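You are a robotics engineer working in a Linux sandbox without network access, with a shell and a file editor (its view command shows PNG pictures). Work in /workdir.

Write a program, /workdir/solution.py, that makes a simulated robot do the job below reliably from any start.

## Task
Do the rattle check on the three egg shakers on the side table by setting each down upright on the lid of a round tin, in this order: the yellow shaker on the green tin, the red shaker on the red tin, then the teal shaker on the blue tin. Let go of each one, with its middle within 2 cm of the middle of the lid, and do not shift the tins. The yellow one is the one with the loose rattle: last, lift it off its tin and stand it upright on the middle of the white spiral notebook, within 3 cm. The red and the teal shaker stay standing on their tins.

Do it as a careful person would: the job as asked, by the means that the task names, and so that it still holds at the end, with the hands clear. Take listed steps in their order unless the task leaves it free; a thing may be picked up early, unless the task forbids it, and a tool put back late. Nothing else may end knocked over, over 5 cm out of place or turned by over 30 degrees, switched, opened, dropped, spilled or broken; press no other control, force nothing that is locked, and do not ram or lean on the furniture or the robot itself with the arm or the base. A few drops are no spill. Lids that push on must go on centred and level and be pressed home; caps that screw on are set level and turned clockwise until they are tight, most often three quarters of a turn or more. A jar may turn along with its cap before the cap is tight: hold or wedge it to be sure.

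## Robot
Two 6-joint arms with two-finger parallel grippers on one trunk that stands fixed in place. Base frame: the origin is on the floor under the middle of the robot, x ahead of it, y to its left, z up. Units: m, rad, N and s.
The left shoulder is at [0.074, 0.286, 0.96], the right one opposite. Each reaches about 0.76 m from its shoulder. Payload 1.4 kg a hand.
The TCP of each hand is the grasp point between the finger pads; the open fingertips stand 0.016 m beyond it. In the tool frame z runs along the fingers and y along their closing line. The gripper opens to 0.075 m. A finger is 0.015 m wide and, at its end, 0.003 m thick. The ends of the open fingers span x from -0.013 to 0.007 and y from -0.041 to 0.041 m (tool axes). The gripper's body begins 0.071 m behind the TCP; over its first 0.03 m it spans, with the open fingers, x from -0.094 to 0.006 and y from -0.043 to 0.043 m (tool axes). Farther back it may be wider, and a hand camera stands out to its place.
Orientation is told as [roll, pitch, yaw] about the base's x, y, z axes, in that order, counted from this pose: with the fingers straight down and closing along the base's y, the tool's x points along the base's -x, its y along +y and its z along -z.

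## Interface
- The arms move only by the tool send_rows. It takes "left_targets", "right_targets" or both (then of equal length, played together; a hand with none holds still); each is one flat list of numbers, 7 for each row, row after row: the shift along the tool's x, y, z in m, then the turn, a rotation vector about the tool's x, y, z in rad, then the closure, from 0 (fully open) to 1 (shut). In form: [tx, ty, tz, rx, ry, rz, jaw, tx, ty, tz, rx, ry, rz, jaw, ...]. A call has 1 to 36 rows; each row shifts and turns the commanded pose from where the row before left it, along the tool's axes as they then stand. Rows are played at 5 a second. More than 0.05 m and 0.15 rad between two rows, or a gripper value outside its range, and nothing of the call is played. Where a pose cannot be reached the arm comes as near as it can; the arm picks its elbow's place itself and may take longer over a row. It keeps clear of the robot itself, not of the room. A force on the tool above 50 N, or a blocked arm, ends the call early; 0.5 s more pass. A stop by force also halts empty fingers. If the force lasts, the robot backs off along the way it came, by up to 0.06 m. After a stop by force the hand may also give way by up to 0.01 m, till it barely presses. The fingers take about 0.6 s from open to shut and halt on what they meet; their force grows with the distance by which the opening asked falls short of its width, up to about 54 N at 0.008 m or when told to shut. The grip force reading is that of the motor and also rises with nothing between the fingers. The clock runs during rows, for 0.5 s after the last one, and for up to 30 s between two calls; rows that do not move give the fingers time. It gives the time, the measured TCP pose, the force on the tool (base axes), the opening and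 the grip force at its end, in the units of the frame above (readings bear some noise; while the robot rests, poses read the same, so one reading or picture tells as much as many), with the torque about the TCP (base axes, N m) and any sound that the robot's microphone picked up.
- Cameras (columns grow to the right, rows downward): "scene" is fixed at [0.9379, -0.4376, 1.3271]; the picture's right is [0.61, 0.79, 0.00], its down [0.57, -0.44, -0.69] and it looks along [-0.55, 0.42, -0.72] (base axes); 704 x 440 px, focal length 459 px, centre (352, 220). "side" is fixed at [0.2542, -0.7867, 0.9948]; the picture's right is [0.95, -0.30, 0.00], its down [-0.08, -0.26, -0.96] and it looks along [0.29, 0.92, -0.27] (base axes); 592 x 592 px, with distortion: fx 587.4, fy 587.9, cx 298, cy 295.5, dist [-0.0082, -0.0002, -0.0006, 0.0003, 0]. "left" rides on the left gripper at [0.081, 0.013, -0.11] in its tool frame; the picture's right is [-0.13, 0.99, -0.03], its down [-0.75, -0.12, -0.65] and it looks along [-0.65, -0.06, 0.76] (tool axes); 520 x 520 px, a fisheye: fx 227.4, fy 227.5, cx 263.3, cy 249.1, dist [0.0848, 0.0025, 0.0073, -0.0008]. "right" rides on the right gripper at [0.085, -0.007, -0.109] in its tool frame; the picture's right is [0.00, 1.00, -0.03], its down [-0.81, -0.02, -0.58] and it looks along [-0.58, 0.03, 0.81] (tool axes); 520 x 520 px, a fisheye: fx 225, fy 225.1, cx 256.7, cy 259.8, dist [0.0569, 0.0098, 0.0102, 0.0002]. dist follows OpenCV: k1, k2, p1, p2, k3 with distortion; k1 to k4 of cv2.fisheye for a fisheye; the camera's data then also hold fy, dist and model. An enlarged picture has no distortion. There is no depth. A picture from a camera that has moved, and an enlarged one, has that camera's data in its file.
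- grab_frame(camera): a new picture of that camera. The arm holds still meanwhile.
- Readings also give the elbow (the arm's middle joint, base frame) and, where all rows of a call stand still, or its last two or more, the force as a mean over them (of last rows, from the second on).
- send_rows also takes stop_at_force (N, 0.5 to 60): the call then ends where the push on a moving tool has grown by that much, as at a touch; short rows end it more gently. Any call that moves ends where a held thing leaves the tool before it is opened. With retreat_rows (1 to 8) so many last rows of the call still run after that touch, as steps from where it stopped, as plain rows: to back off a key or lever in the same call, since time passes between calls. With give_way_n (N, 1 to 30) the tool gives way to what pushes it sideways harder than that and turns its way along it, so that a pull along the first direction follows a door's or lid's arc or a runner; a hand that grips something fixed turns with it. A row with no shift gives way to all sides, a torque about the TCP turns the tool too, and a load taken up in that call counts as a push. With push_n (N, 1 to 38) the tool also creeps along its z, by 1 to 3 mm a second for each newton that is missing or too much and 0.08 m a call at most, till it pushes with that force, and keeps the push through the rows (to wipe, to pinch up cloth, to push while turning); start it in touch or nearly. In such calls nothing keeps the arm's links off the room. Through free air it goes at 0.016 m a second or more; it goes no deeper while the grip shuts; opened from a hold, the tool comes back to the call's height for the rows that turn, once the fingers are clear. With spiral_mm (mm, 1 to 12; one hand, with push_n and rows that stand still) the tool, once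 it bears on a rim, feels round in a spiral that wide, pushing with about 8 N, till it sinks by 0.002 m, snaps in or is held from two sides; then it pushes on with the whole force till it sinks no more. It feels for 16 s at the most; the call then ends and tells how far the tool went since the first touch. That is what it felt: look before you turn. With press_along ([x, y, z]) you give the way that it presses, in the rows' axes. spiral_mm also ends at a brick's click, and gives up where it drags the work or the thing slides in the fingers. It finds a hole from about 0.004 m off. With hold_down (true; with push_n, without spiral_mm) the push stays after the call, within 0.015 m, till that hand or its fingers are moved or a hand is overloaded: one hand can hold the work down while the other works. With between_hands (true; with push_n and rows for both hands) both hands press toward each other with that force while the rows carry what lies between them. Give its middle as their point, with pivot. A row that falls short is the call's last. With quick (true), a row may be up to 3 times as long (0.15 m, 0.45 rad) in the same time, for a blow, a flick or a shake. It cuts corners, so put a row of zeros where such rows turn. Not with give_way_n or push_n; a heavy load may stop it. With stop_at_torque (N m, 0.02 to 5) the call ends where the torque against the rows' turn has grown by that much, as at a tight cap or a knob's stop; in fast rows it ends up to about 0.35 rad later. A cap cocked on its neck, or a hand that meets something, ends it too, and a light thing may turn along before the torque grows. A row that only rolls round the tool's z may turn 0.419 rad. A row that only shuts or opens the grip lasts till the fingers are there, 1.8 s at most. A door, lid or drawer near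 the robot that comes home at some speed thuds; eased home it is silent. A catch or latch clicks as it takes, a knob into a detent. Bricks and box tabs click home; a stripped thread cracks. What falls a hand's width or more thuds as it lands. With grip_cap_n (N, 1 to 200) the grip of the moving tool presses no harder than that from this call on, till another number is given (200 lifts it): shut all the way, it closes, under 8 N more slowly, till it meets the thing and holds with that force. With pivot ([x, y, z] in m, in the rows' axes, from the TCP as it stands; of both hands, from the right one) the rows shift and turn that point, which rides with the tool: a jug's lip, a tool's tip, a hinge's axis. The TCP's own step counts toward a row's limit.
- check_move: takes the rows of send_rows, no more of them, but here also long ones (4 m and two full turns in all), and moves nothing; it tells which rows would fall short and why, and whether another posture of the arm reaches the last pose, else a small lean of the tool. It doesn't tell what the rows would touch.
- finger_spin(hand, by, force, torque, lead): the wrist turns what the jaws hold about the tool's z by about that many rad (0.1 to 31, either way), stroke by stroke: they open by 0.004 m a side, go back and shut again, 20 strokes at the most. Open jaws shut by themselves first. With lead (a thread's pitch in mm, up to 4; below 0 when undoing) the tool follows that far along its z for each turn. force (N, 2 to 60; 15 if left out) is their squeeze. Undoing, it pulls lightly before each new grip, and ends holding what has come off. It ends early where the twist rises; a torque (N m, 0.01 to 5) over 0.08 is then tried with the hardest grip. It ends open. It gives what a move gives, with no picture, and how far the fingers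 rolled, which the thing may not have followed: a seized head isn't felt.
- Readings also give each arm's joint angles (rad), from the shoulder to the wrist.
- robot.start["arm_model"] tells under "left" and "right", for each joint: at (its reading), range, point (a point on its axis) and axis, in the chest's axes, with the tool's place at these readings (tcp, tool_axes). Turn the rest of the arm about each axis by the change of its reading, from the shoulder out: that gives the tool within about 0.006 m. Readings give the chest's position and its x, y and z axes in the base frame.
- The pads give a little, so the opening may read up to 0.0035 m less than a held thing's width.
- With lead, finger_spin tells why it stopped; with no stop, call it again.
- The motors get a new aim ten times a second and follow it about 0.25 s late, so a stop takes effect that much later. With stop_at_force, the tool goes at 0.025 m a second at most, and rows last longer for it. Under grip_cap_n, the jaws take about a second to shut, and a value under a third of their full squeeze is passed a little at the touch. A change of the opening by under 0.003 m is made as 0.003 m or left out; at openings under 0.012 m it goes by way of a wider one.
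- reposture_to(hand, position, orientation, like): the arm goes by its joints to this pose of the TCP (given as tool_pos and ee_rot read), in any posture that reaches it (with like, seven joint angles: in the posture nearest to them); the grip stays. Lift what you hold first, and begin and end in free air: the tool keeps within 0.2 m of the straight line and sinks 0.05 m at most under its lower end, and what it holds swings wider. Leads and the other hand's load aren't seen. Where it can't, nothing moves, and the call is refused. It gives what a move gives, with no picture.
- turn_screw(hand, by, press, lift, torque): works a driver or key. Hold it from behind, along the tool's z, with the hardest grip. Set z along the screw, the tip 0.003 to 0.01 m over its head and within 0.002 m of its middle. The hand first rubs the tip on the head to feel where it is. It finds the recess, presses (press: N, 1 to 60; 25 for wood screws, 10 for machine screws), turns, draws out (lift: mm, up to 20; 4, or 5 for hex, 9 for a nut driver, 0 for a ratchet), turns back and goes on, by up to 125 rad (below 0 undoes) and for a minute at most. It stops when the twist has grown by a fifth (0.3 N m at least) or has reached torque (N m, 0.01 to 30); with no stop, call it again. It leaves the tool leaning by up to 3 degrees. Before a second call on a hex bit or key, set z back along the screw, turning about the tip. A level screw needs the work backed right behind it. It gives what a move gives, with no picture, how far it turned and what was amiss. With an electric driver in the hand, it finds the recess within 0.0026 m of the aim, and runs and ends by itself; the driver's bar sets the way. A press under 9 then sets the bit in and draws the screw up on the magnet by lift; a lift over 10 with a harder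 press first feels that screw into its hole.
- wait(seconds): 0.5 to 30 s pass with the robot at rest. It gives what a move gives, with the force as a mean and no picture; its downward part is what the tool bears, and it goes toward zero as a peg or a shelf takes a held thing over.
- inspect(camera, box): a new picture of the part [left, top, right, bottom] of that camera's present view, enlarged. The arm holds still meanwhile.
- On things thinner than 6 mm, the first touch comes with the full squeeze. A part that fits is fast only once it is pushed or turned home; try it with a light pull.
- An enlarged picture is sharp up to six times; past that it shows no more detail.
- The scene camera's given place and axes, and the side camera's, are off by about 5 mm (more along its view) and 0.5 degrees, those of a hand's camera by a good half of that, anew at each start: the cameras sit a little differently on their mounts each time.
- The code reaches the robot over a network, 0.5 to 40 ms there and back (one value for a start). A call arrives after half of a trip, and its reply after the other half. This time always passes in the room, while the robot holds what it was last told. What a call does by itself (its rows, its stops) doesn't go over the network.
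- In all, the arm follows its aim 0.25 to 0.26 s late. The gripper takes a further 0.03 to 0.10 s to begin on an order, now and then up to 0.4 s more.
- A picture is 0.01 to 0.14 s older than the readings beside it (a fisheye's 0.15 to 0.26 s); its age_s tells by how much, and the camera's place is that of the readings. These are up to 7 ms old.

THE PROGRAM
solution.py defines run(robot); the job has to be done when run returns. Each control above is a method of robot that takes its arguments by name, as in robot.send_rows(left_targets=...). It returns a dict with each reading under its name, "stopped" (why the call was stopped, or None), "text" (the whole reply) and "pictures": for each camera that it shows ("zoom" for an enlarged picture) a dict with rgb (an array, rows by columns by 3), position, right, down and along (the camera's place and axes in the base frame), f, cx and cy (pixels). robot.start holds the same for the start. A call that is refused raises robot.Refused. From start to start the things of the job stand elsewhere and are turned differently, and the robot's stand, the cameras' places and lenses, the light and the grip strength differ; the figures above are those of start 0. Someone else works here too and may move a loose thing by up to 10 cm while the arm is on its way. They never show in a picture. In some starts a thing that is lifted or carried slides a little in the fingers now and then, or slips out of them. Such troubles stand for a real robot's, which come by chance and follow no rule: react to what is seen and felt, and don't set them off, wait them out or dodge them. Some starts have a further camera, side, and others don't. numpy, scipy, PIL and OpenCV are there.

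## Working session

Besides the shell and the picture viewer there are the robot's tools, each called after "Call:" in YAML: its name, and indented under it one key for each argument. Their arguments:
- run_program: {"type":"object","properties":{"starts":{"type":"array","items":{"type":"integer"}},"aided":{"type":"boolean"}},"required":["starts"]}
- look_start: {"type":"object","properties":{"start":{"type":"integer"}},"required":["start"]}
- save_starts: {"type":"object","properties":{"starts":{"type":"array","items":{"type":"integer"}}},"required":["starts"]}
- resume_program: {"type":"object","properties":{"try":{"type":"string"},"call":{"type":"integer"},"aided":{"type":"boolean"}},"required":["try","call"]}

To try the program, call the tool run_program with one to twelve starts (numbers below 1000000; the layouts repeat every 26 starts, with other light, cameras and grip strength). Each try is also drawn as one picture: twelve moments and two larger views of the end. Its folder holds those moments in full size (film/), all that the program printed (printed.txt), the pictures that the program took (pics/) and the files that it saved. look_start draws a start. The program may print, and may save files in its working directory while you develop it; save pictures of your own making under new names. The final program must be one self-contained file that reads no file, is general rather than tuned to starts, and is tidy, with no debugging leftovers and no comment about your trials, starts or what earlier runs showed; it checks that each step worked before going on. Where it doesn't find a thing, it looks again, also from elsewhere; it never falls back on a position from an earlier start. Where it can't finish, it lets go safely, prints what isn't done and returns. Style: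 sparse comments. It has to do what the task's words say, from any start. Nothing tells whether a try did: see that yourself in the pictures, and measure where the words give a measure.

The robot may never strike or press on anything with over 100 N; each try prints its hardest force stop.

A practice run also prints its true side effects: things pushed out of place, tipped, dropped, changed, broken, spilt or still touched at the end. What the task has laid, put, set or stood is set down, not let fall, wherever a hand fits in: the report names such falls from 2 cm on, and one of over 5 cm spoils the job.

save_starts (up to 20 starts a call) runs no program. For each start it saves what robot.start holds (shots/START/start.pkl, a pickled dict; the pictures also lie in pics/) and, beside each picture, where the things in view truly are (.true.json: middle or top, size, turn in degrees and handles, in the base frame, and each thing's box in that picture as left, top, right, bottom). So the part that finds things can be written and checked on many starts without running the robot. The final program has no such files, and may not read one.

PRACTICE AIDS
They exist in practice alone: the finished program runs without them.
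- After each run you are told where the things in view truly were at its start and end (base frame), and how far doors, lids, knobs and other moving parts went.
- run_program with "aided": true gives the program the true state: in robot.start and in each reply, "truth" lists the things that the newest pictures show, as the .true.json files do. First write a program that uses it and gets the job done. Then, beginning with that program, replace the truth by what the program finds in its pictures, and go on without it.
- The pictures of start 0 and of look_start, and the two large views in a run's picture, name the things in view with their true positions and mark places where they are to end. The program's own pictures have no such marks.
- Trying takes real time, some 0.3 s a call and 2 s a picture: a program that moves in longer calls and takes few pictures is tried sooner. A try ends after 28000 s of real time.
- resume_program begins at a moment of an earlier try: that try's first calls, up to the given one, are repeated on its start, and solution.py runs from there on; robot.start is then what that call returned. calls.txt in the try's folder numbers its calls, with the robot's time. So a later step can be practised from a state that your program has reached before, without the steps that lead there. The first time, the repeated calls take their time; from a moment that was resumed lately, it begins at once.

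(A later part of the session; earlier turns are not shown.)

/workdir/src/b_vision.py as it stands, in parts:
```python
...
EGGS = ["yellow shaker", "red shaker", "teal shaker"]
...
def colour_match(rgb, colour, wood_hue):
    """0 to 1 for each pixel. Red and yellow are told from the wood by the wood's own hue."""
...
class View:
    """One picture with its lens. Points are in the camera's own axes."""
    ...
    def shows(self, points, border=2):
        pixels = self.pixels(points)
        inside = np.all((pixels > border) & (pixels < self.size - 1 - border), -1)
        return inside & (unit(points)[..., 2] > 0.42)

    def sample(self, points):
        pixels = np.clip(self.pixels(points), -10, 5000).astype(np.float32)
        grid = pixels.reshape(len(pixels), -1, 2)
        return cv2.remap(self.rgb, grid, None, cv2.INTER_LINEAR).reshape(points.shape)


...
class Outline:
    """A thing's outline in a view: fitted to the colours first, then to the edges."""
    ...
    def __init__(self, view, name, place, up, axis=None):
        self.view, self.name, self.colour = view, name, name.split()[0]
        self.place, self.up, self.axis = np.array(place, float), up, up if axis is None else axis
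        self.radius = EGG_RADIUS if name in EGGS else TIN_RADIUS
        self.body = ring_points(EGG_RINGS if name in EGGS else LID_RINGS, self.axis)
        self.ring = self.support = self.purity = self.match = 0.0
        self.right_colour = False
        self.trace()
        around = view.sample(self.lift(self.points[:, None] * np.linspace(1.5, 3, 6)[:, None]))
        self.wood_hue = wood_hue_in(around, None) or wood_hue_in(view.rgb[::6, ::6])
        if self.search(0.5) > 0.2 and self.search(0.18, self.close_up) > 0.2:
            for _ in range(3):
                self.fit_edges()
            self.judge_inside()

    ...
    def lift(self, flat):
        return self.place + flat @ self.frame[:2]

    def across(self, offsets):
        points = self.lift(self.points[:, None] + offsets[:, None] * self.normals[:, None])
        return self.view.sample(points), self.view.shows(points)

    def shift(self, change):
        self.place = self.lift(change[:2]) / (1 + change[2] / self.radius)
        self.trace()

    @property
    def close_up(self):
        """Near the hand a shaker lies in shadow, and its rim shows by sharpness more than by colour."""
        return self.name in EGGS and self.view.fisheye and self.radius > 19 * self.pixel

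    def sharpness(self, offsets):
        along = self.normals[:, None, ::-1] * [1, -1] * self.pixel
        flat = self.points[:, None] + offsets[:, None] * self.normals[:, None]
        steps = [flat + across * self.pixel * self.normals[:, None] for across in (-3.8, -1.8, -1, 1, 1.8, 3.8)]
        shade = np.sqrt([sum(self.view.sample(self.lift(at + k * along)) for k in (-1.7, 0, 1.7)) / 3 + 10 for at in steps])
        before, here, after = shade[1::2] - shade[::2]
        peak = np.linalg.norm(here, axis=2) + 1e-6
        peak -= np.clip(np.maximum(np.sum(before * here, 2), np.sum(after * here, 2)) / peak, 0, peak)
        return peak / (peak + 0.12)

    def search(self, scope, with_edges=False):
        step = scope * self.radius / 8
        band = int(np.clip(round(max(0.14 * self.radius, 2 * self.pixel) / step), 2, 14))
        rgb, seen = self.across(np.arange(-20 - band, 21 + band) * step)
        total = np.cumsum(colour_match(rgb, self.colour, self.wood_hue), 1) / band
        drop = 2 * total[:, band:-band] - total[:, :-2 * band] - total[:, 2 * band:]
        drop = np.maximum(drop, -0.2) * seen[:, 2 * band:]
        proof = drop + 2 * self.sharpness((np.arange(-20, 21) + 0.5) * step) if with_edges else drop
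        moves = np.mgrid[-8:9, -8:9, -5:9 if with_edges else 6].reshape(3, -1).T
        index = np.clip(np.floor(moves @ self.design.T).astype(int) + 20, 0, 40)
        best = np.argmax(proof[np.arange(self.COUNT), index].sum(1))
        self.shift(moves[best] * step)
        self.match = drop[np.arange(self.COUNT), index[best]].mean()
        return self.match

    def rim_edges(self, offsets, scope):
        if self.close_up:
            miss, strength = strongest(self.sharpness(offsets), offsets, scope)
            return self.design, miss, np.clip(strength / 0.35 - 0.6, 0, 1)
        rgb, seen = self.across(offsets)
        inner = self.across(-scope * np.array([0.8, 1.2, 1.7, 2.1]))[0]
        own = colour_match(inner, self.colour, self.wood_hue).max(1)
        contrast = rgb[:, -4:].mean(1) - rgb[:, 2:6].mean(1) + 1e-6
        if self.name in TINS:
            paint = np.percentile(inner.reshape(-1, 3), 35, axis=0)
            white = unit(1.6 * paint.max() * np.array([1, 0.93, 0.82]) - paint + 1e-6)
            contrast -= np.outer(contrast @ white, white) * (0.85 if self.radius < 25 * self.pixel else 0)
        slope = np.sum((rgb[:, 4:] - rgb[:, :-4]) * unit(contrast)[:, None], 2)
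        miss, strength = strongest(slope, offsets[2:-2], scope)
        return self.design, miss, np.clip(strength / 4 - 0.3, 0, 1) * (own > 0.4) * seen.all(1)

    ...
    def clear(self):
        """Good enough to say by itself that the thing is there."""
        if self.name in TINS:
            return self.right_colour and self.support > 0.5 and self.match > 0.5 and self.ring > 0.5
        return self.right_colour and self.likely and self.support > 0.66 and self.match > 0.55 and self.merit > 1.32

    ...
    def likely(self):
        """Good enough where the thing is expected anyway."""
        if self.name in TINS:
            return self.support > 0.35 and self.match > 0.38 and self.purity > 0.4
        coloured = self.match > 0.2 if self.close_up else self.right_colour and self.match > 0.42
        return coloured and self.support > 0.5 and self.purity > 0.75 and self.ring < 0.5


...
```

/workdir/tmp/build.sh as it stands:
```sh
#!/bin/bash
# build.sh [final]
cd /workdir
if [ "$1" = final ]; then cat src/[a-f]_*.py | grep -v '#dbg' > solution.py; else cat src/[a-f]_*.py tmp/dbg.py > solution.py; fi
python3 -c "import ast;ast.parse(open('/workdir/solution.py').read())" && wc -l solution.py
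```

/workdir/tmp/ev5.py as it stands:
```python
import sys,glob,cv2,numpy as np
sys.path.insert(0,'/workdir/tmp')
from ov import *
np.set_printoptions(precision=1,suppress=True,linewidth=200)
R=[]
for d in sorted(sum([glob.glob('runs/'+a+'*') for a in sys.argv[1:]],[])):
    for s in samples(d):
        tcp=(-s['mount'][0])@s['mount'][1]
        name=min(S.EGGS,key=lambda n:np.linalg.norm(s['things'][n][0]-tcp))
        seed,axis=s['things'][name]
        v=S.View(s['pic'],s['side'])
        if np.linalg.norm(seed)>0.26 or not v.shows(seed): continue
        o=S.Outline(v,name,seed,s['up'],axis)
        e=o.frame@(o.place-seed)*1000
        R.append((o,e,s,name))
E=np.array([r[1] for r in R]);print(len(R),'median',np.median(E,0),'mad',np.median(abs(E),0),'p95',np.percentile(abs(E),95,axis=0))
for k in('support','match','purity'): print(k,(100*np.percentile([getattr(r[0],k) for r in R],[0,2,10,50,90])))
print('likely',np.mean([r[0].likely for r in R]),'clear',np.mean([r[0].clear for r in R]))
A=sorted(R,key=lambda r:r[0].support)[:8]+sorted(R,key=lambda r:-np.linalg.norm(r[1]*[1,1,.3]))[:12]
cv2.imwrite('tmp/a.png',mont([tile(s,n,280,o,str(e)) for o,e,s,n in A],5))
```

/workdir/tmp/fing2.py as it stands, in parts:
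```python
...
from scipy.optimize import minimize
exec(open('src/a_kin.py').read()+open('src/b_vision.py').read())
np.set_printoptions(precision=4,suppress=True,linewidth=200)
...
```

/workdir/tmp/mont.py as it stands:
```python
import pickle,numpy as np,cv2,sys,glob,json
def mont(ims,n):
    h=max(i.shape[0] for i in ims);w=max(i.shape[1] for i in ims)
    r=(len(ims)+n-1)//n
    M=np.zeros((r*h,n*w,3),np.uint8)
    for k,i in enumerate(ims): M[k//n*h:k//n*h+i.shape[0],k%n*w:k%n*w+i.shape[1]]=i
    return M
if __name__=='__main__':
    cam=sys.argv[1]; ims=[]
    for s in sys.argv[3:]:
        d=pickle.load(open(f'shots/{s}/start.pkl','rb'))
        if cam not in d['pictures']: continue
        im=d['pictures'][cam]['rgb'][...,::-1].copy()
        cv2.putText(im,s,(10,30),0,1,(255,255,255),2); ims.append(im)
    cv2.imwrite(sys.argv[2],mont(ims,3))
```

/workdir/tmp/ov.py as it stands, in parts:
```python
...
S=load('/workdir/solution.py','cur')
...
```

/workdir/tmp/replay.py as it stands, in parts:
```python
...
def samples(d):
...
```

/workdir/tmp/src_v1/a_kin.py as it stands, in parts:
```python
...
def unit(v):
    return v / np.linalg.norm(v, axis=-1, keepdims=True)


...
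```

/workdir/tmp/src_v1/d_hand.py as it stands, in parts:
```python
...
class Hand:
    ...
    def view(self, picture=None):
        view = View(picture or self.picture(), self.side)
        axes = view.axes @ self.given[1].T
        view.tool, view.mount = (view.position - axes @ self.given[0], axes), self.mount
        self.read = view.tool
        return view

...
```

View /workdir/tmp/a.png

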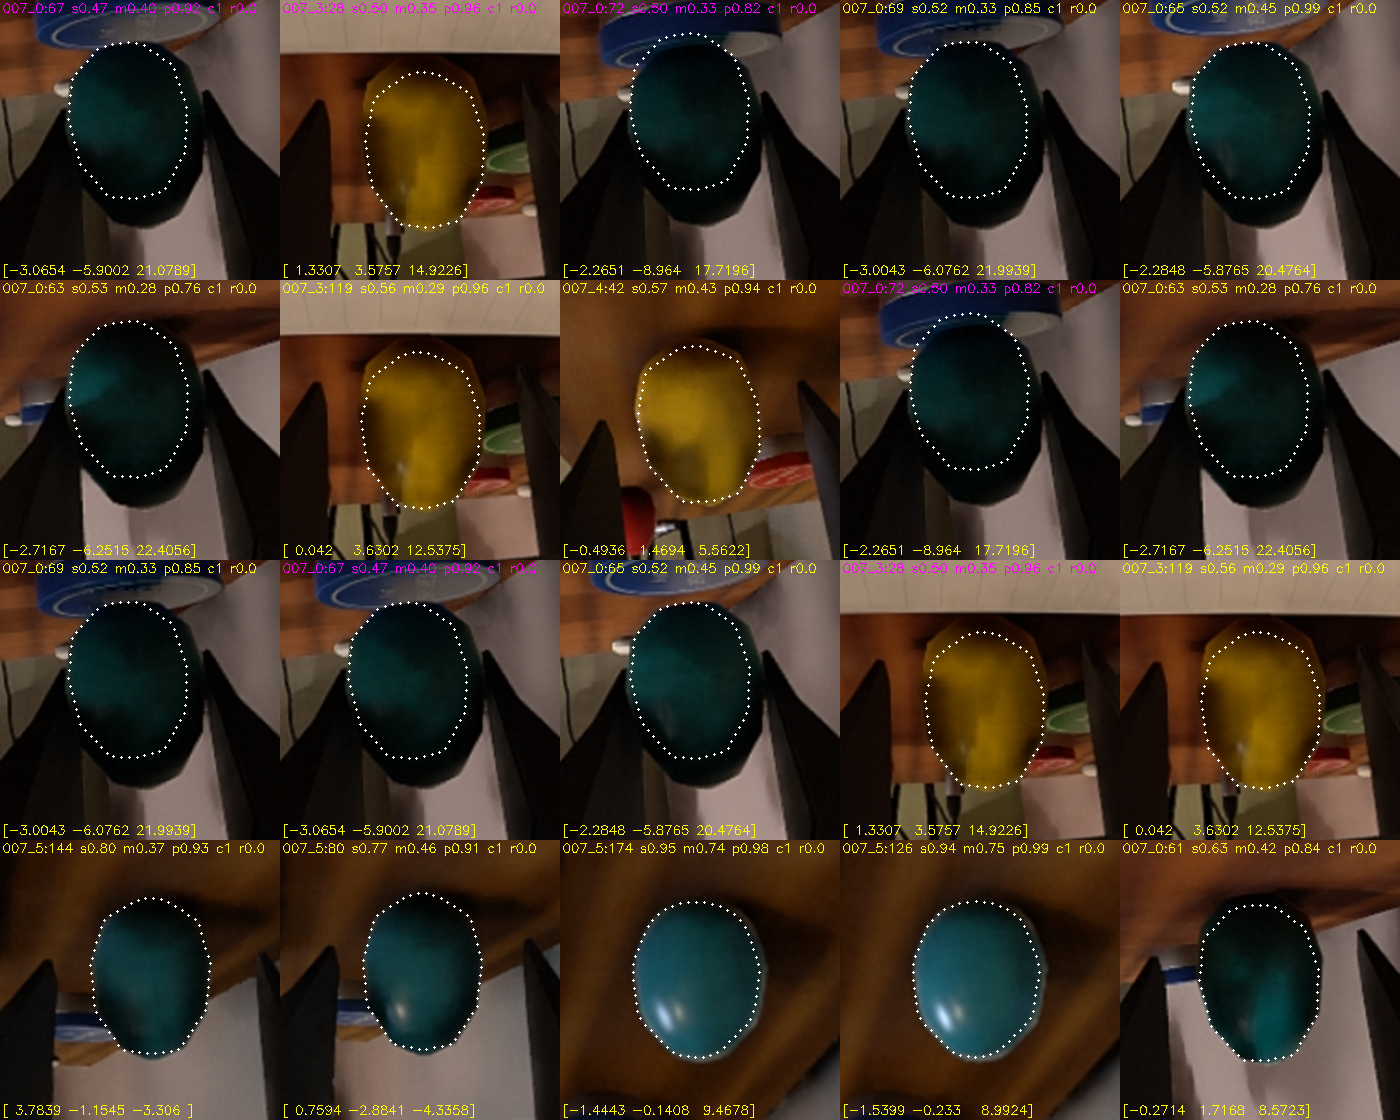

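```bash
cd /workdir && python3 - <<'E'
p='src/b_vision.py';s=open(p).read()
s=s.replace('''        if self.search(0.5) > 0.2 and self.search(0.18, self.close_up) > 0.2:
''','''        self.close_up = name in EGGS and view.fisheye and self.radius > 19 * self.pixel
        if self.search(0.025, 16) > 0.15 if self.close_up else self.search(0.0625) > 0.2 and self.search(0.0225) > 0.25:
''')
a=s.index("    @property\n    def close_up");b=s.index("    def rim_edges")
s=s[:a]+'''    def sharpness(self, offsets):
        """Near the hand a shaker lies in shadow, and its rim shows by sharpness more than by colour."""
        along = self.normals[:, None, ::-1] * [1, -1] * self.pixel
        flat = self.points[:, None] + offsets[:, None] * self.normals[:, None]
        steps = [flat + out * self.pixel * self.normals[:, None] for out in (-3.8, -1.8, -1, 1, 1.8, 3.8)]
        rgb = np.mean([[self.view.sample(self.lift(at + k * along)) for k in (-1.7, 0, 1.7)] for at in steps], 1)
        before, here, after = np.sqrt(rgb[1::2] + 10) - np.sqrt(rgb[::2] + 10)
        peak = np.linalg.norm(here, axis=2) + 1e-6
        peak -= np.clip(np.maximum(np.sum(before * here, 2), np.sum(after * here, 2)) / peak, 0, peak)
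        return peak**1.5 / (peak**1.5 + 0.09)

    def search(self, fineness, reach=8):
        step = fineness * self.radius
        band = int(np.clip(round(max(0.14 * self.radius, 2 * self.pixel) / step), 2, 14))
        span = int(1.5 * reach) + 8
        rgb, seen = self.across(np.arange(-span - band, span + band + 1) * step)
        own = colour_match(rgb, self.colour, self.wood_hue)
        if self.close_up:
            own += 0.5 * (1 - own) * np.clip((36 - rgb.max(2)) / 16, 0, 1)
        total = np.cumsum(own, 1) / band
        drop = 2 * total[:, band:-band] - total[:, :-2 * band] - total[:, 2 * band:]
        proof = drop = np.maximum(drop, -0.2) * seen[:, 2 * band:]
        moves = np.mgrid[-reach:reach + 1, -reach:reach + 1, -5:6].reshape(3, -1).T
        if self.close_up:
            proof = drop + 2 * self.sharpness((np.arange(-span, span + 1) + 0.5) * step)
        index = np.clip(np.floor(moves @ self.design.T).astype(int) + span, 0, 2 * span)
        best = np.argmax(proof[np.arange(self.COUNT), index].mean(1) - self.close_up * 0.008 * moves[:, 2] ** 2)
        self.shift(moves[best] * step)
        self.match = drop[np.arange(self.COUNT), index[best]].mean()
        return self.match

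'''+s[b:]
s=s.replace("np.clip(strength / 0.35 - 0.6, 0, 1)","np.clip(strength / 0.35 - 0.7, 0, 1)")
open(p,'w').write(s)
E
tmp/build.sh; sed -i 's/^R=\[\]/np.set_printoptions(precision=1);R=[]/' tmp/ev5.py; python3 tmp/ev5.py 006 007
```

```text
1343 solution.py
286 median [ 0.  -0.1 -0.6] mad [0.1 0.1 1.1] p95 [1.  1.  4.2]
support [68.6 74.7 77.5 88.3 98.3]
match [30.8 33.1 44.1 62.4 79.8]
purity [58.7 83.  91.2 96.9 98.8]
likely 0.986013986013986 clear 0.7062937062937062
```

View /workdir/tmp/a.png

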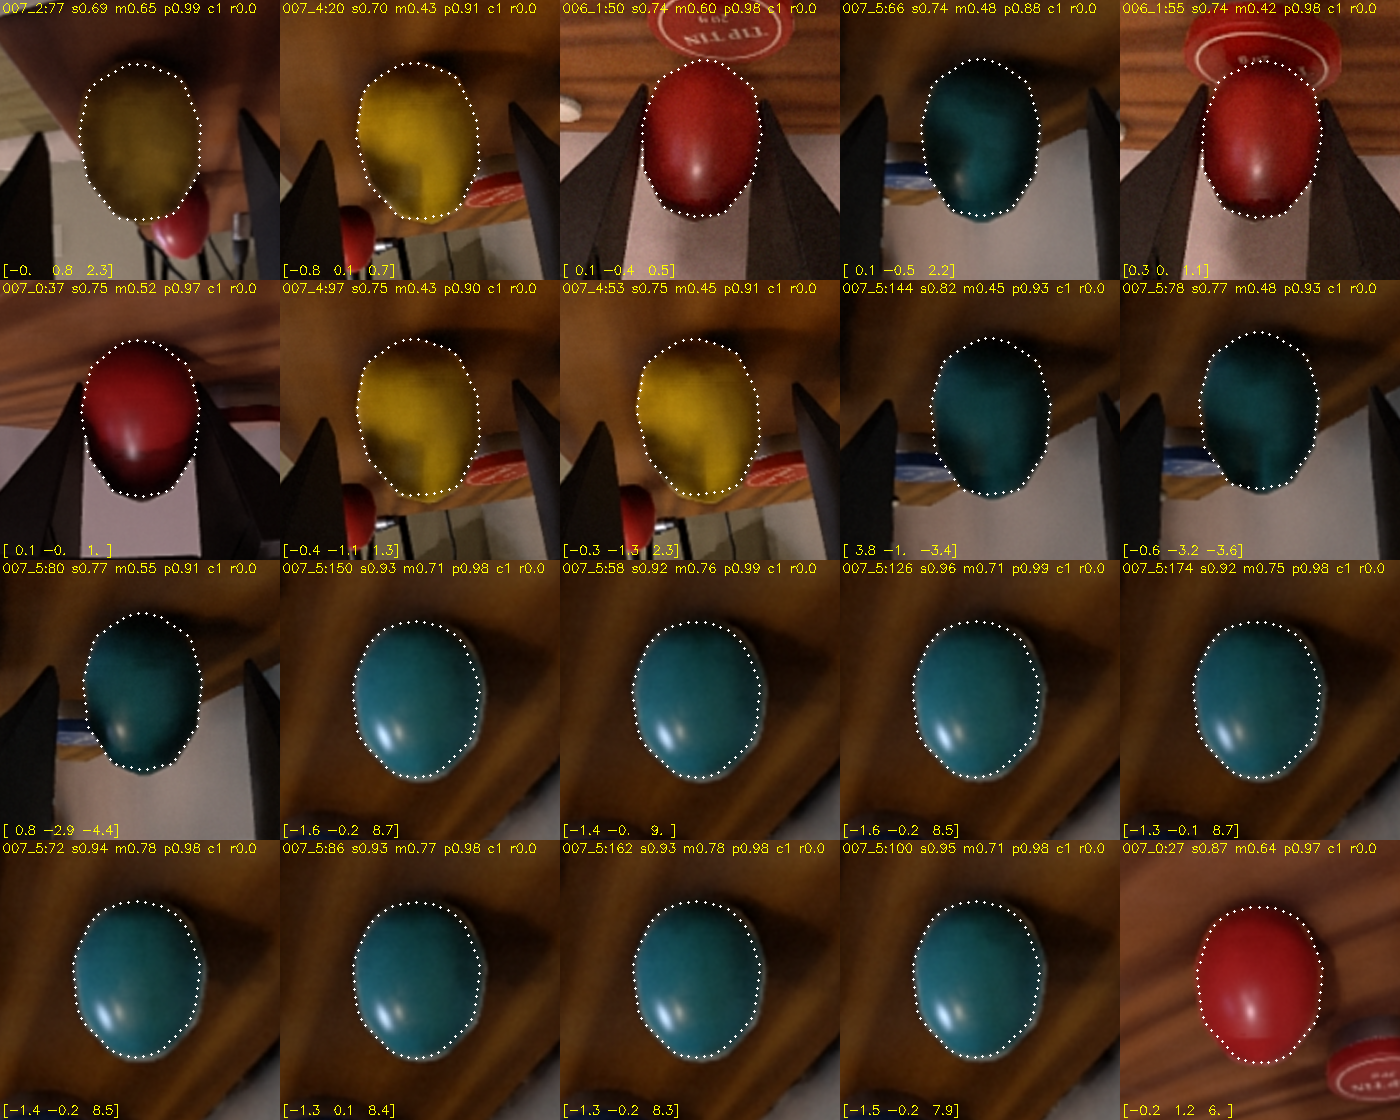

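```bash
cd /workdir && python3 - <<'E'
p='src/b_vision.py';s=open(p).read()
s=s.replace('''        peak -= np.clip(np.maximum(np.sum(before * here, 2), np.sum(after * here, 2)) / peak, 0, peak)
        return peak**1.5 / (peak**1.5 + 0.09)
''','''        return peak - np.clip(np.maximum(np.sum(before * here, 2), np.sum(after * here, 2)) / peak, 0, peak)
''')
s=s.replace("proof = drop + 2 * self.sharpness((np.arange(-span, span + 1) + 0.5) * step)","proof = drop - 2 / (1 + (self.sharpness((np.arange(-span, span + 1) + 0.5) * step) / 0.22) ** 1.5)")
s=s.replace("np.clip(strength / 0.35 - 0.7, 0, 1)","np.clip(strength / 0.16 - 0.6, 0, 1)")
s=s.replace('''        coloured = self.match > 0.2 if self.close_up else self.right_colour and self.match > 0.42
        return coloured and self.support > 0.5 and self.purity > 0.75 and self.ring < 0.5''','''        if self.close_up:
            return self.support > 0.58 and self.match > 0.2 and self.purity > 0.45 and self.ring < 0.5
        return self.right_colour and self.support > 0.5 and self.match > 0.42 and self.purity > 0.75 and self.ring < 0.5''')
s=s.replace("self.radius > 19 * self.pixel","self.radius > 22 * self.pixel")
s=s.replace("return self.right_colour and self.likely and self.support > 0.66 and self.match > 0.55 and self.merit > 1.32","return self.right_colour and self.likely and self.support > 0.66 and self.match > 0.55 and self.merit > 1.32 and self.purity > 0.75")
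open(p,'w').write(s)
E
tmp/build.sh;python3 tmp/ev5.py 006 007
```

```text
1343 solution.py
286 median [ 0.  -0.1 -0.9] mad [0.1 0.1 1.4] p95 [0.7 1.1 3.6]
support [52.3 60.2 63.6 75.3 94.1]
match [30.8 33.1 44.1 62.4 79.8]
purity [59.  83.4 91.3 96.9 99.1]
likely 0.993006993006993 clear 0.6118881118881119
```

Call:
run_program:
  starts: [1,2,3,4,5,6,7,8]
  aided: true

```text
start 1: the program ran to its end; ended at 117 s after 105 calls; force stops 0; side effects: none; picture: runs/008_start1/film.png
truly, at the start (base frame, m): egg shaker middle [0.44, -0.065, 0.594], turned -48.0 degrees; flux tin middle [0.509, 0.004, 0.577], turned -58.0 degrees; egg shaker middle [0.514, -0.132, 0.594], turned -64.0 degrees; tip cleaner tin middle [0.603, -0.065, 0.577], turned -38.0 degrees; egg shaker middle [0.5, 0.206, 0.594], turned -46.0 degrees; fader grease tin middle [0.598, 0.117, 0.577], turned -32.0 degrees; spiral notebook middle [0.37, 0.089, 0.572], turned -44.0 degrees; booth microphone plug middle [0.67, -0.227, 0.592], turned -54.0 degrees
truly, at the end (base frame, m): egg shaker middle [0.38, 0.084, 0.605], turned -44.0 degrees; flux tin middle [0.509, 0.004, 0.577], turned -58.0 degrees; egg shaker middle [0.604, -0.063, 0.615], turned -59.0 degrees; tip cleaner tin middle [0.603, -0.065, 0.577], turned -38.0 degrees; egg shaker middle [0.601, 0.116, 0.615], turned -56.0 degrees; fader grease tin middle [0.598, 0.117, 0.577], turned -32.0 degrees; spiral notebook middle [0.37, 0.089, 0.572], turned -44.0 degrees; booth microphone plug middle [0.67, -0.227, 0.592], turned -54.0 degrees
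truly, parts that move: booth microphone plug latch turns from 0 (shut) to 11 (open) degrees: -0 at the start, -0 to -0 on the way, -0 at the end

start 2: the program ran to its end; ended at 118 s after 107 calls; force stops 0; side effects: none; picture: runs/008_start2/film.png
truly, at the start (base frame, m): egg shaker middle [0.451, -0.043, 0.63], turned -38.0 degrees; flux tin middle [0.531, 0.037, 0.612], turned -51.0 degrees; egg shaker middle [0.56, -0.129, 0.63], turned -50.0 degrees; tip cleaner tin middle [0.649, -0.04, 0.612], turned -46.0 degrees; egg shaker middle [0.512, 0.244, 0.63], turned -42.0 degrees; fader grease tin middle [0.614, 0.143, 0.612], turned -46.0 degrees; spiral notebook middle [0.388, 0.109, 0.607], turned -39.0 degrees; booth microphone plug middle [0.716, -0.186, 0.629], turned -46.0 degrees
truly, at the end (base frame, m): egg shaker middle [0.399, 0.106, 0.642], turned -21.0 degrees; flux tin middle [0.531, 0.037, 0.612], turned -51.0 degrees; egg shaker middle [0.65, -0.039, 0.652], turned -45.0 degrees; tip cleaner tin middle [0.649, -0.04, 0.612], turned -46.0 degrees; egg shaker middle [0.617, 0.141, 0.652], turned -52.0 degrees; fader grease tin middle [0.614, 0.143, 0.612], turned -46.0 degrees; spiral notebook middle [0.388, 0.109, 0.607], turned -39.0 degrees; booth microphone plug middle [0.716, -0.186, 0.629], turned -46.0 degrees
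truly, parts that move: booth microphone plug latch turns from 0 (shut) to 11 (open) degrees: -0 at the start, -0 to -0 on the way, -0 at the end

start 3: the program ran to its end; ended at 223 s after 230 calls; force stops 0; side effects: none; picture: runs/008_start3/film.png
truly, at the start (base frame, m): egg shaker middle [0.446, -0.037, 0.657], turned -64.0 degrees; flux tin middle [0.543, 0.066, 0.639], turned -54.0 degrees; egg shaker middle [0.529, -0.113, 0.657], turned -62.0 degrees; tip cleaner tin middle [0.646, -0.035, 0.639], turned -46.0 degrees; egg shaker middle [0.526, 0.266, 0.657], turned -47.0 degrees; fader grease tin middle [0.625, 0.162, 0.639], turned -53.0 degrees; spiral notebook middle [0.371, 0.133, 0.633], turned -46.0 degrees
truly, at the end (base frame, m): egg shaker middle [0.372, 0.128, 0.67], turned -29.0 degrees; flux tin middle [0.543, 0.065, 0.639], turned -54.0 degrees; egg shaker middle [0.649, -0.034, 0.68], turned -57.0 degrees; tip cleaner tin middle [0.646, -0.035, 0.639], turned -46.0 degrees; egg shaker middle [0.626, 0.163, 0.68], turned -57.0 degrees; fader grease tin middle [0.625, 0.162, 0.639], turned -53.0 degrees; spiral notebook middle [0.371, 0.133, 0.633], turned -46.0 degrees
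truly, parts that move: booth microphone plug latch turns from 0 (shut) to 11 (open) degrees: -0 at the start, -0 to -0 on the way, -0 at the end

start 4: the program ran to its end; ended at 127 s after 111 calls; force stops 0; side effects: none; picture: runs/008_start4/film.png
truly, at the start (base frame, m): egg shaker middle [0.438, 0.053, 0.655], turned 127.0 degrees; flux tin middle [0.498, 0.131, 0.637], turned 67.0 degrees; egg shaker middle [0.554, -0.12, 0.655], turned 155.0 degrees; tip cleaner tin middle [0.584, 0.016, 0.637], turned 120.0 degrees; egg shaker middle [0.497, 0.297, 0.655], turned 87.0 degrees; fader grease tin middle [0.638, 0.206, 0.637], turned 143.0 degrees; spiral notebook middle [0.34, 0.181, 0.632], turned -36.0 degrees
truly, at the end (base frame, m): egg shaker middle [0.342, 0.181, 0.668], turned 163.0 degrees; flux tin middle [0.498, 0.131, 0.637], turned 67.0 degrees; egg shaker middle [0.584, 0.018, 0.678], turned 165.0 degrees; tip cleaner tin middle [0.586, 0.017, 0.637], turned 120.0 degrees; egg shaker middle [0.642, 0.205, 0.678], turned 116.0 degrees; fader grease tin middle [0.639, 0.206, 0.637], turned 143.0 degrees; spiral notebook middle [0.34, 0.181, 0.632], turned -36.0 degrees
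truly, parts that move: booth microphone plug latch turns from 0 (shut) to 11 (open) degrees: -0 at the start, -0 to -0 on the way, -0 at the end

start 5: the program ran to its end; ended at 124 s after 113 calls; force stops 0; side effects: none; picture: runs/008_start5/film.png
truly, at the start (base frame, m): egg shaker middle [0.478, -0.082, 0.588], turned -46.0 degrees; flux tin middle [0.561, -0.023, 0.572], turned -53.0 degrees; egg shaker middle [0.574, -0.16, 0.588], turned -28.0 degrees; tip cleaner tin middle [0.649, -0.073, 0.572], turned -53.0 degrees; egg shaker middle [0.523, 0.176, 0.588], turned -40.0 degrees; fader grease tin middle [0.626, 0.086, 0.572], turned -55.0 degrees; spiral notebook middle [0.408, 0.047, 0.567], turned -40.0 degrees
truly, at the end (base frame, m): egg shaker middle [0.413, 0.043, 0.6], turned -26.0 degrees; flux tin middle [0.561, -0.023, 0.572], turned -53.0 degrees; egg shaker middle [0.651, -0.073, 0.609], turned -24.0 degrees; tip cleaner tin middle [0.649, -0.073, 0.572], turned -53.0 degrees; egg shaker middle [0.628, 0.084, 0.609], turned -45.0 degrees; fader grease tin middle [0.627, 0.085, 0.572], turned -54.0 degrees; spiral notebook middle [0.408, 0.047, 0.567], turned -40.0 degrees
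truly, parts that move: booth microphone plug latch turns from 0 (shut) to 11 (open) degrees: -0 at the start, -0 to -0 on the way, -0 at the end

start 6: the program ran to its end; ended at 125 s after 106 calls; force stops 0; side effects: none; picture: runs/008_start6/film.png
truly, at the start (base frame, m): egg shaker middle [0.307, -0.097, 0.637], turned -51.0 degrees; flux tin middle [0.409, -0.107, 0.619], turned 160.0 degrees; egg shaker middle [0.297, -0.334, 0.637], turned 75.0 degrees; tip cleaner tin middle [0.361, -0.226, 0.619], turned 119.0 degrees; egg shaker middle [0.523, 0.071, 0.637], turned 150.0 degrees; fader grease tin middle [0.495, -0.16, 0.619], turned 105.0 degrees; spiral notebook middle [0.339, 0.089, 0.614], turned -96.0 degrees; earbud case middle [0.496, -0.377, 0.615], turned -95.0 degrees; booth microphone cable middle [0.313, -0.61, 0.75]; booth microphone plug latch middle [0.23, -0.442, 0.629], turned to -0.0 degrees (shut 0.0, open 11.0); booth microphone plug middle [0.221, -0.443, 0.617], turned -71.0 degrees
truly, at the end (base frame, m): egg shaker middle [0.344, 0.091, 0.649], turned -16.0 degrees; flux tin middle [0.409, -0.108, 0.619], turned 160.0 degrees; egg shaker middle [0.366, -0.224, 0.66], turned 154.0 degrees; tip cleaner tin middle [0.363, -0.225, 0.619], turned 119.0 degrees; egg shaker middle [0.497, -0.16, 0.66], turned 110.0 degrees; fader grease tin middle [0.497, -0.16, 0.619], turned 106.0 degrees; spiral notebook middle [0.339, 0.089, 0.614], turned -96.0 degrees
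truly, parts that move: booth microphone plug latch turns from 0 (shut) to 11 (open) degrees: -0 at the start, -0 to -0 on the way, -0 at the end

start 7: the program ran to its end; ended at 122 s after 111 calls; force stops 0; side effects: none; picture: runs/008_start7/film.png
truly, at the start (base frame, m): egg shaker middle [0.528, -0.088, 0.636], turned -32.0 degrees; flux tin middle [0.593, 0.006, 0.619], turned -58.0 degrees; egg shaker middle [0.611, -0.186, 0.636], turned -46.0 degrees; tip cleaner tin middle [0.694, -0.093, 0.619], turned -39.0 degrees; egg shaker middle [0.569, 0.196, 0.636], turned -42.0 degrees; fader grease tin middle [0.677, 0.111, 0.619], turned -42.0 degrees; spiral notebook middle [0.44, 0.063, 0.614], turned -38.0 degrees
truly, at the end (base frame, m): egg shaker middle [0.445, 0.062, 0.649], turned -7.0 degrees; flux tin middle [0.593, 0.006, 0.619], turned -58.0 degrees; egg shaker middle [0.691, -0.092, 0.659], turned -41.0 degrees; tip cleaner tin middle [0.694, -0.093, 0.619], turned -39.0 degrees; egg shaker middle [0.672, 0.114, 0.659], turned -42.0 degrees; fader grease tin middle [0.677, 0.111, 0.619], turned -42.0 degrees; spiral notebook middle [0.44, 0.063, 0.614], turned -38.0 degrees
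truly, parts that move: booth microphone plug latch turns from 0 (shut) to 11 (open) degrees: -0 at the start, -0 to -0 on the way, -0 at the end

start 8: the program ran to its end; ended at 190 s after 184 calls; force stops 0; side effects: none; picture: runs/008_start8/film.png
truly, at the start (base frame, m): egg shaker middle [0.464, -0.104, 0.587], turned -68.0 degrees; flux tin middle [0.564, 0.021, 0.571], turned -150.0 degrees; egg shaker middle [0.559, -0.145, 0.587], turned 169.0 degrees; tip cleaner tin middle [0.665, -0.046, 0.571], turned -160.0 degrees; egg shaker middle [0.53, 0.159, 0.587], turned -118.0 degrees; fader grease tin middle [0.688, 0.085, 0.571], turned -15.0 degrees; spiral notebook middle [0.385, 0.052, 0.566], turned -43.0 degrees; booth microphone plug middle [0.689, -0.222, 0.585], turned -34.0 degrees; booth microphone plug latch middle [0.695, -0.213, 0.578], turned to -0.0 degrees (shut 0.0, open 11.0)
truly, at the end (base frame, m): egg shaker middle [0.567, 0.022, 0.608], turned -47.0 degrees; flux tin middle [0.564, 0.021, 0.571], turned -150.0 degrees; egg shaker middle [0.659, -0.048, 0.608], turned 174.0 degrees; tip cleaner tin middle [0.665, -0.046, 0.571], turned -160.0 degrees; egg shaker middle [0.53, 0.159, 0.587], turned -118.0 degrees; fader grease tin middle [0.688, 0.085, 0.571], turned -15.0 degrees; spiral notebook middle [0.385, 0.052, 0.566], turned -43.0 degrees; phone charger middle [0.36, 0.427, 0.445], turned -43.0 degrees; earbud case middle [0.818, -0.089, 0.568], turned -43.0 degrees; booth microphone plug latch middle [0.695, -0.213, 0.578], turned to -0.0 degrees (shut 0.0, open 11.0); booth microphone plug middle [0.689, -0.222, 0.585], turned -34.0 degrees; laptop charger middle [0.352, 0.419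, 0.387], turned -43.0 degrees
truly, parts that move: booth microphone plug latch turns from 0 (shut) to 11 (open) degrees: -0 at the start, -0 to -0 on the way, -0 at the end
Stopped: the teal shaker is no longer where it was
Not done: the teal shaker on the blue tin
Not done: the yellow shaker on the notebook
```

```bash
cd /workdir && grep -E "SETBACK|!!" runs/008_*/notes.txt | cut -c1-200 | sort | uniq -c; grep -m3 -B5 SETBACK runs/008_start3/notes.txt | cut -c1-170;  grep -m2 -B7 SETBACK runs/008_start8/notes.txt | cut -c1-170; python3 tmp/ev5.py 008
```

```text
      1 runs/008_start1/notes.txt:SETBACK the teal shaker is no longer where it was
      1 runs/008_start2/notes.txt:SETBACK the teal shaker is no longer where it was
      9 runs/008_start3/notes.txt:SETBACK the yellow shaker is no longer where it was
      1 runs/008_start5/notes.txt:SETBACK the red shaker is no longer where it was
      1 runs/008_start7/notes.txt:SETBACK the teal shaker is no longer where it was
     10 runs/008_start8/notes.txt:SETBACK the teal shaker is no longer where it was
   misfit left red tin 236 False False
  [10 t11.6] look ys?,gt? z27 arm [ 0.6 -0.1  1.2  0.9  0.9  3.5] dh-0.2 sc 1.046 1.059 | egg [0.446, -0.037, 0.657] tilt 0 up 0.0
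   take lack [-1.9  2.   0.6] deg [ 0.3 -0.6  0.5]
   misfit left red tin 212 False False
  [12 t13.0] look gt? z28 arm [ 0.8 -0.2  1.1  0.9  0.9  3.5] dh-0.2 sc 1.047 1.059 | egg [0.446, -0.037, 0.657] tilt 0 up 0.0
SETBACK the yellow shaker is no longer where it was
--
  [99 t110.8] look rs?,ts,ys,rt,gt? z115 arm [ 7.2 -1.2  4.6  1.2  1.1  0.8] dh-3.5 sc 1.048 1.070 | egg [0.546, 0.065, 0.68] tilt 0 up 23.0
   take lack [37.  -3.  51.8] deg [-0.2  1.2  0. ]
  [101 t112.6] look ts?,rs,ys,gt?,rt z85 arm [ 7.9 -0.9  4.5  1.2  1.   0.8] dh-3.5 sc 1.047 1.070 | egg [0.546, 0.065, 0.68] tilt 0 up 23.0
   take lack [20.3 -1.  27.1] deg [-0.5  0.8  0.2]
  [103 t114.2] look rs,gt?,rt z59 arm [ 7.1 -1.4  4.7  1.2  1.   0.8] dh-3.5 sc 1.047 1.070 | egg [0.546, 0.065, 0.68] tilt 0 up 23.0
SETBACK the yellow shaker is no longer where it was
--
  [114 t123.7] look ts?,rs,ys,gt?,rt z81 arm [ 6.5 -1.   5.4  1.4  0.6  0.9] dh-3.5 sc 1.047 1.072 | egg [0.546, 0.065, 0.68] tilt 0 up 23.0
   take lack [16.2  2.1 24.9] deg [-0.2  0.1  0.4]
  [116 t125.2] look ys?,rs,gt?,rt z57 arm [ 6.1 -2.4  5.4  1.4  0.7  1.1] dh-3.5 sc 1.046 1.072 | egg [0.546, 0.065, 0.68] tilt 0 up 23.0
   take lack [1.3 2.  5.7] deg [ 0.3 -0.7  0. ]
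  [118 t126.3] look rs,gt?,rt z51 arm [ 6.8 -4.   5.4  1.4  0.7  1.2] dh-3.4 sc 1.046 1.072 | egg [0.546, 0.065, 0.68] tilt 0 up 23.0
SETBACK the yellow shaker is no longer where it was
   take lack [52.4  0.5 41.3] deg [-0.4  0.2  0.2]
  [74 t85.8] look ys?,ts?,gt? z66 arm [-1.8  2.4 -4.1 -0.4 -1.2 -2. ] dh-5.3 sc 0.927 0.947 | egg [0.53, 0.159, 0.587] tilt 0 up -0.5
   take lack [28.9  0.5 23.6] deg [-0.3 -0.1 -0.1]
   misfit left green tin 39 False False
  [76 t87.7] look ts?,rt? z40 arm [-1.   2.6 -6.1  0.7 -1.2 -1.1] dh-5.3 sc 0.927 0.947 | egg [0.53, 0.159, 0.587] tilt 0 up -0.5
   take lack [8.8 1.1 6.8] deg [-0.1  0.   1.4]
  [78 t89.1] look gt? z28 arm [-0.8  5.5 -7.2  0.7 -1.1 -1.4] dh-4.9 sc 0.926 0.945 | egg [0.53, 0.159, 0.587] tilt 0 up -0.5
SETBACK the teal shaker is no longer where it was
--
   take lack [73.3 -0.4 58.2] deg [-0.1 -0.3  0.2]
  [85 t96.0] look ts?,ys?,gt? z94 arm [-1.8  3.3 -3.1  0.1 -1.2 -1.7] dh-5.5 sc 0.927 0.946 | egg [0.53, 0.159, 0.587] tilt 0 up -0.5
   take lack [50.9 -0.5 41. ] deg [-0.3 -0.2  0.1]
  [87 t97.9] look rt?,ts?,gt? z65 arm [-0.8  3.4 -5.2 -0.9 -1.8 -1.6] dh-5.5 sc 0.928 0.946 | egg [0.53, 0.159, 0.587] tilt 0 up -0.5
   take lack [28.3 -0.6 22.1] deg [-0.8  1.  -0.7]
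   misfit left green tin 81 False False
  [89 t99.8] look rt? z39 arm [-0.8  3.9 -5.6 -1.  -1.8 -1.7] dh-5.4 sc 0.928 0.946 | egg [0.53, 0.159, 0.587] tilt 0 up -0.5
SETBACK the teal shaker is no longer where it was
452 median [-0.0032 -0.0246 -0.0474] mad [0.0366 0.0698 0.8383] p95 [0.4887 0.5337 4.0199]
support [ 0.     54.6449 60.2776 71.0699 92.9432]
match [11.0704 27.7795 40.4159 62.7077 81.2598]
purity [ 0.     38.8396 81.4302 95.9049 99.0924]
likely 0.918141592920354 clear 0.4446902654867257
```

View /workdir/tmp/a.png

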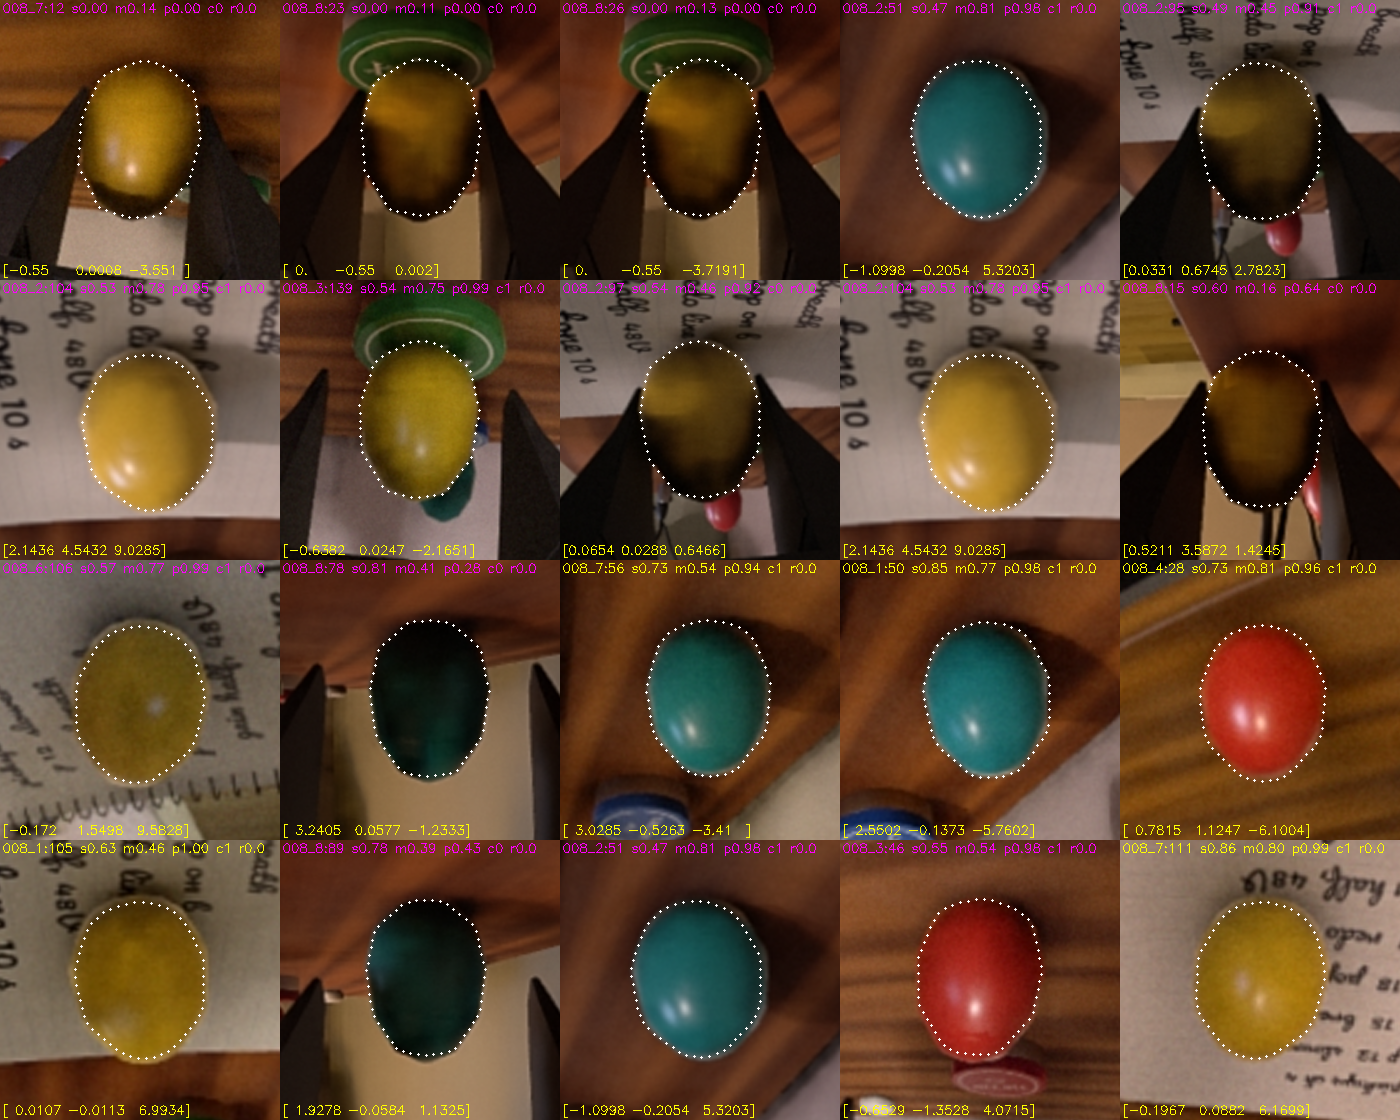

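```bash
cd /workdir && python3 - <<'E'
p='src/b_vision.py';s=open(p).read()
s=s.replace('''        if self.search(0.025, 16) > 0.15 if self.close_up else self.search(0.0625) > 0.2 and self.search(0.0225) > 0.25:
''','''        if self.close_up:
            self.search(0.025, 16)
        if self.close_up or (self.search(0.0625) > 0.2 and self.search(0.0225) > 0.25):
''')
s=s.replace('''            proof = drop - 2 / (1 + (self.sharpness((np.arange(-span, span + 1) + 0.5) * step) / 0.22) ** 1.5)
''','''            sharp = self.sharpness((np.arange(-span, span + 1) + 0.5) * step)
            proof = cv2.dilate(drop, np.ones((1, 5)), anchor=(4, 0)) - 2 / (1 + (sharp / 0.22) ** 1.5)
''')
s=s.replace('''        self.match = drop[np.arange(self.COUNT), index[best]].mean()
''','''        self.match = drop[np.arange(self.COUNT), index[best]].mean()
        self.proof = proof[np.arange(self.COUNT), index[best]].mean()  #dbg
''')
open(p,'w').write(s)
E
tmp/build.sh; cat > tmp/ev6.py <<'E'
import sys,glob,cv2,numpy as np
sys.path.insert(0,'/workdir/tmp')
from ov import *
np.set_printoptions(precision=2,suppress=True,linewidth=200)
rng=np.random.default_rng(0);P=[];N=[]
for d in sorted(sum([glob.glob('runs/'+a+'*') for a in sys.argv[1:]],[])):
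    for s in samples(d):
        tcp=(-s['mount'][0])@s['mount'][1]
        name=min(S.EGGS,key=lambda n:np.linalg.norm(s['things'][n][0]-tcp))
        seed,axis=s['things'][name]
        v=S.View(s['pic'],s['side'])
        if not v.shows(seed): continue
        o=S.Outline(v,name,seed,s['up'],axis)
        if not o.close_up: continue
        P.append([o.support,o.match,o.purity,o.proof+2,*(o.frame@(o.place-seed)*1000)])
        a=rng.uniform(0,6.3);r=rng.uniform(0.022,0.07)
        q=S.unit(o.lift(r*np.array([np.cos(a),np.sin(a)])))*o.far
        n=S.Outline(v,name,q,s['up'],axis)
        if n.close_up and v.shows(q): N.append([n.support,n.match,n.purity,n.proof+2])
P,N=np.array(P),np.array(N)
np.set_printoptions(precision=2)
for i,k in enumerate('support match purity proof'.split()): print(k,np.percentile(P[:,i],[0,.5,2,10,50]),np.percentile(N[:,i],[50,90,98,99.5,100]))
for w in ([1,1,0,0],[1,.5,.25,0],[1,.5,0,0],[0,0,.5,1],[1,0,.3,1]):
    print(w,np.percentile(P[:,:4]@w,[0,.5,2,10,50]),np.percentile(N@w,[50,90,98,99.5,100]))
print(np.percentile(P[:,4:],[1,10,50,90,99],axis=0).T)
E
python3 tmp/ev6.py 007 008
```

```text
1347 solution.py
support [0.49 0.52 0.57 0.62 0.73] [0.26 0.37 0.42 0.44 0.48]
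match [0.11 0.16 0.31 0.39 0.59] [0.   0.06 0.11 0.2  0.37]
purity [0.24 0.34 0.54 0.88 0.96] [0.01 0.41 0.68 0.92 0.97]
proof [1.43 1.58 1.85 2.02 2.37] [0.63 0.87 1.   1.14 1.23]
[1, 1, 0, 0] [0.68 0.79 0.92 1.07 1.34] [0.27 0.4  0.47 0.55 0.7 ]
[1, 0.5, 0.25, 0] [0.82 0.88 0.99 1.08 1.27] [0.28 0.43 0.55 0.65 0.76]
[1, 0.5, 0, 0] [0.63 0.68 0.77 0.86 1.04] [0.27 0.38 0.44 0.49 0.53]
[0, 0, 0.5, 1] [1.75 1.95 2.26 2.45 2.85] [0.67 0.96 1.23 1.52 1.71]
[1, 0, 0.3, 1] [2.22 2.44 2.69 2.93 3.37] [0.91 1.25 1.46 1.69 1.85]
[[-0.89 -0.11  0.01  0.15  1.32]
 [-1.75 -0.45 -0.03  0.12  0.65]
 [-4.57 -2.91 -0.27  1.16  3.72]]
```

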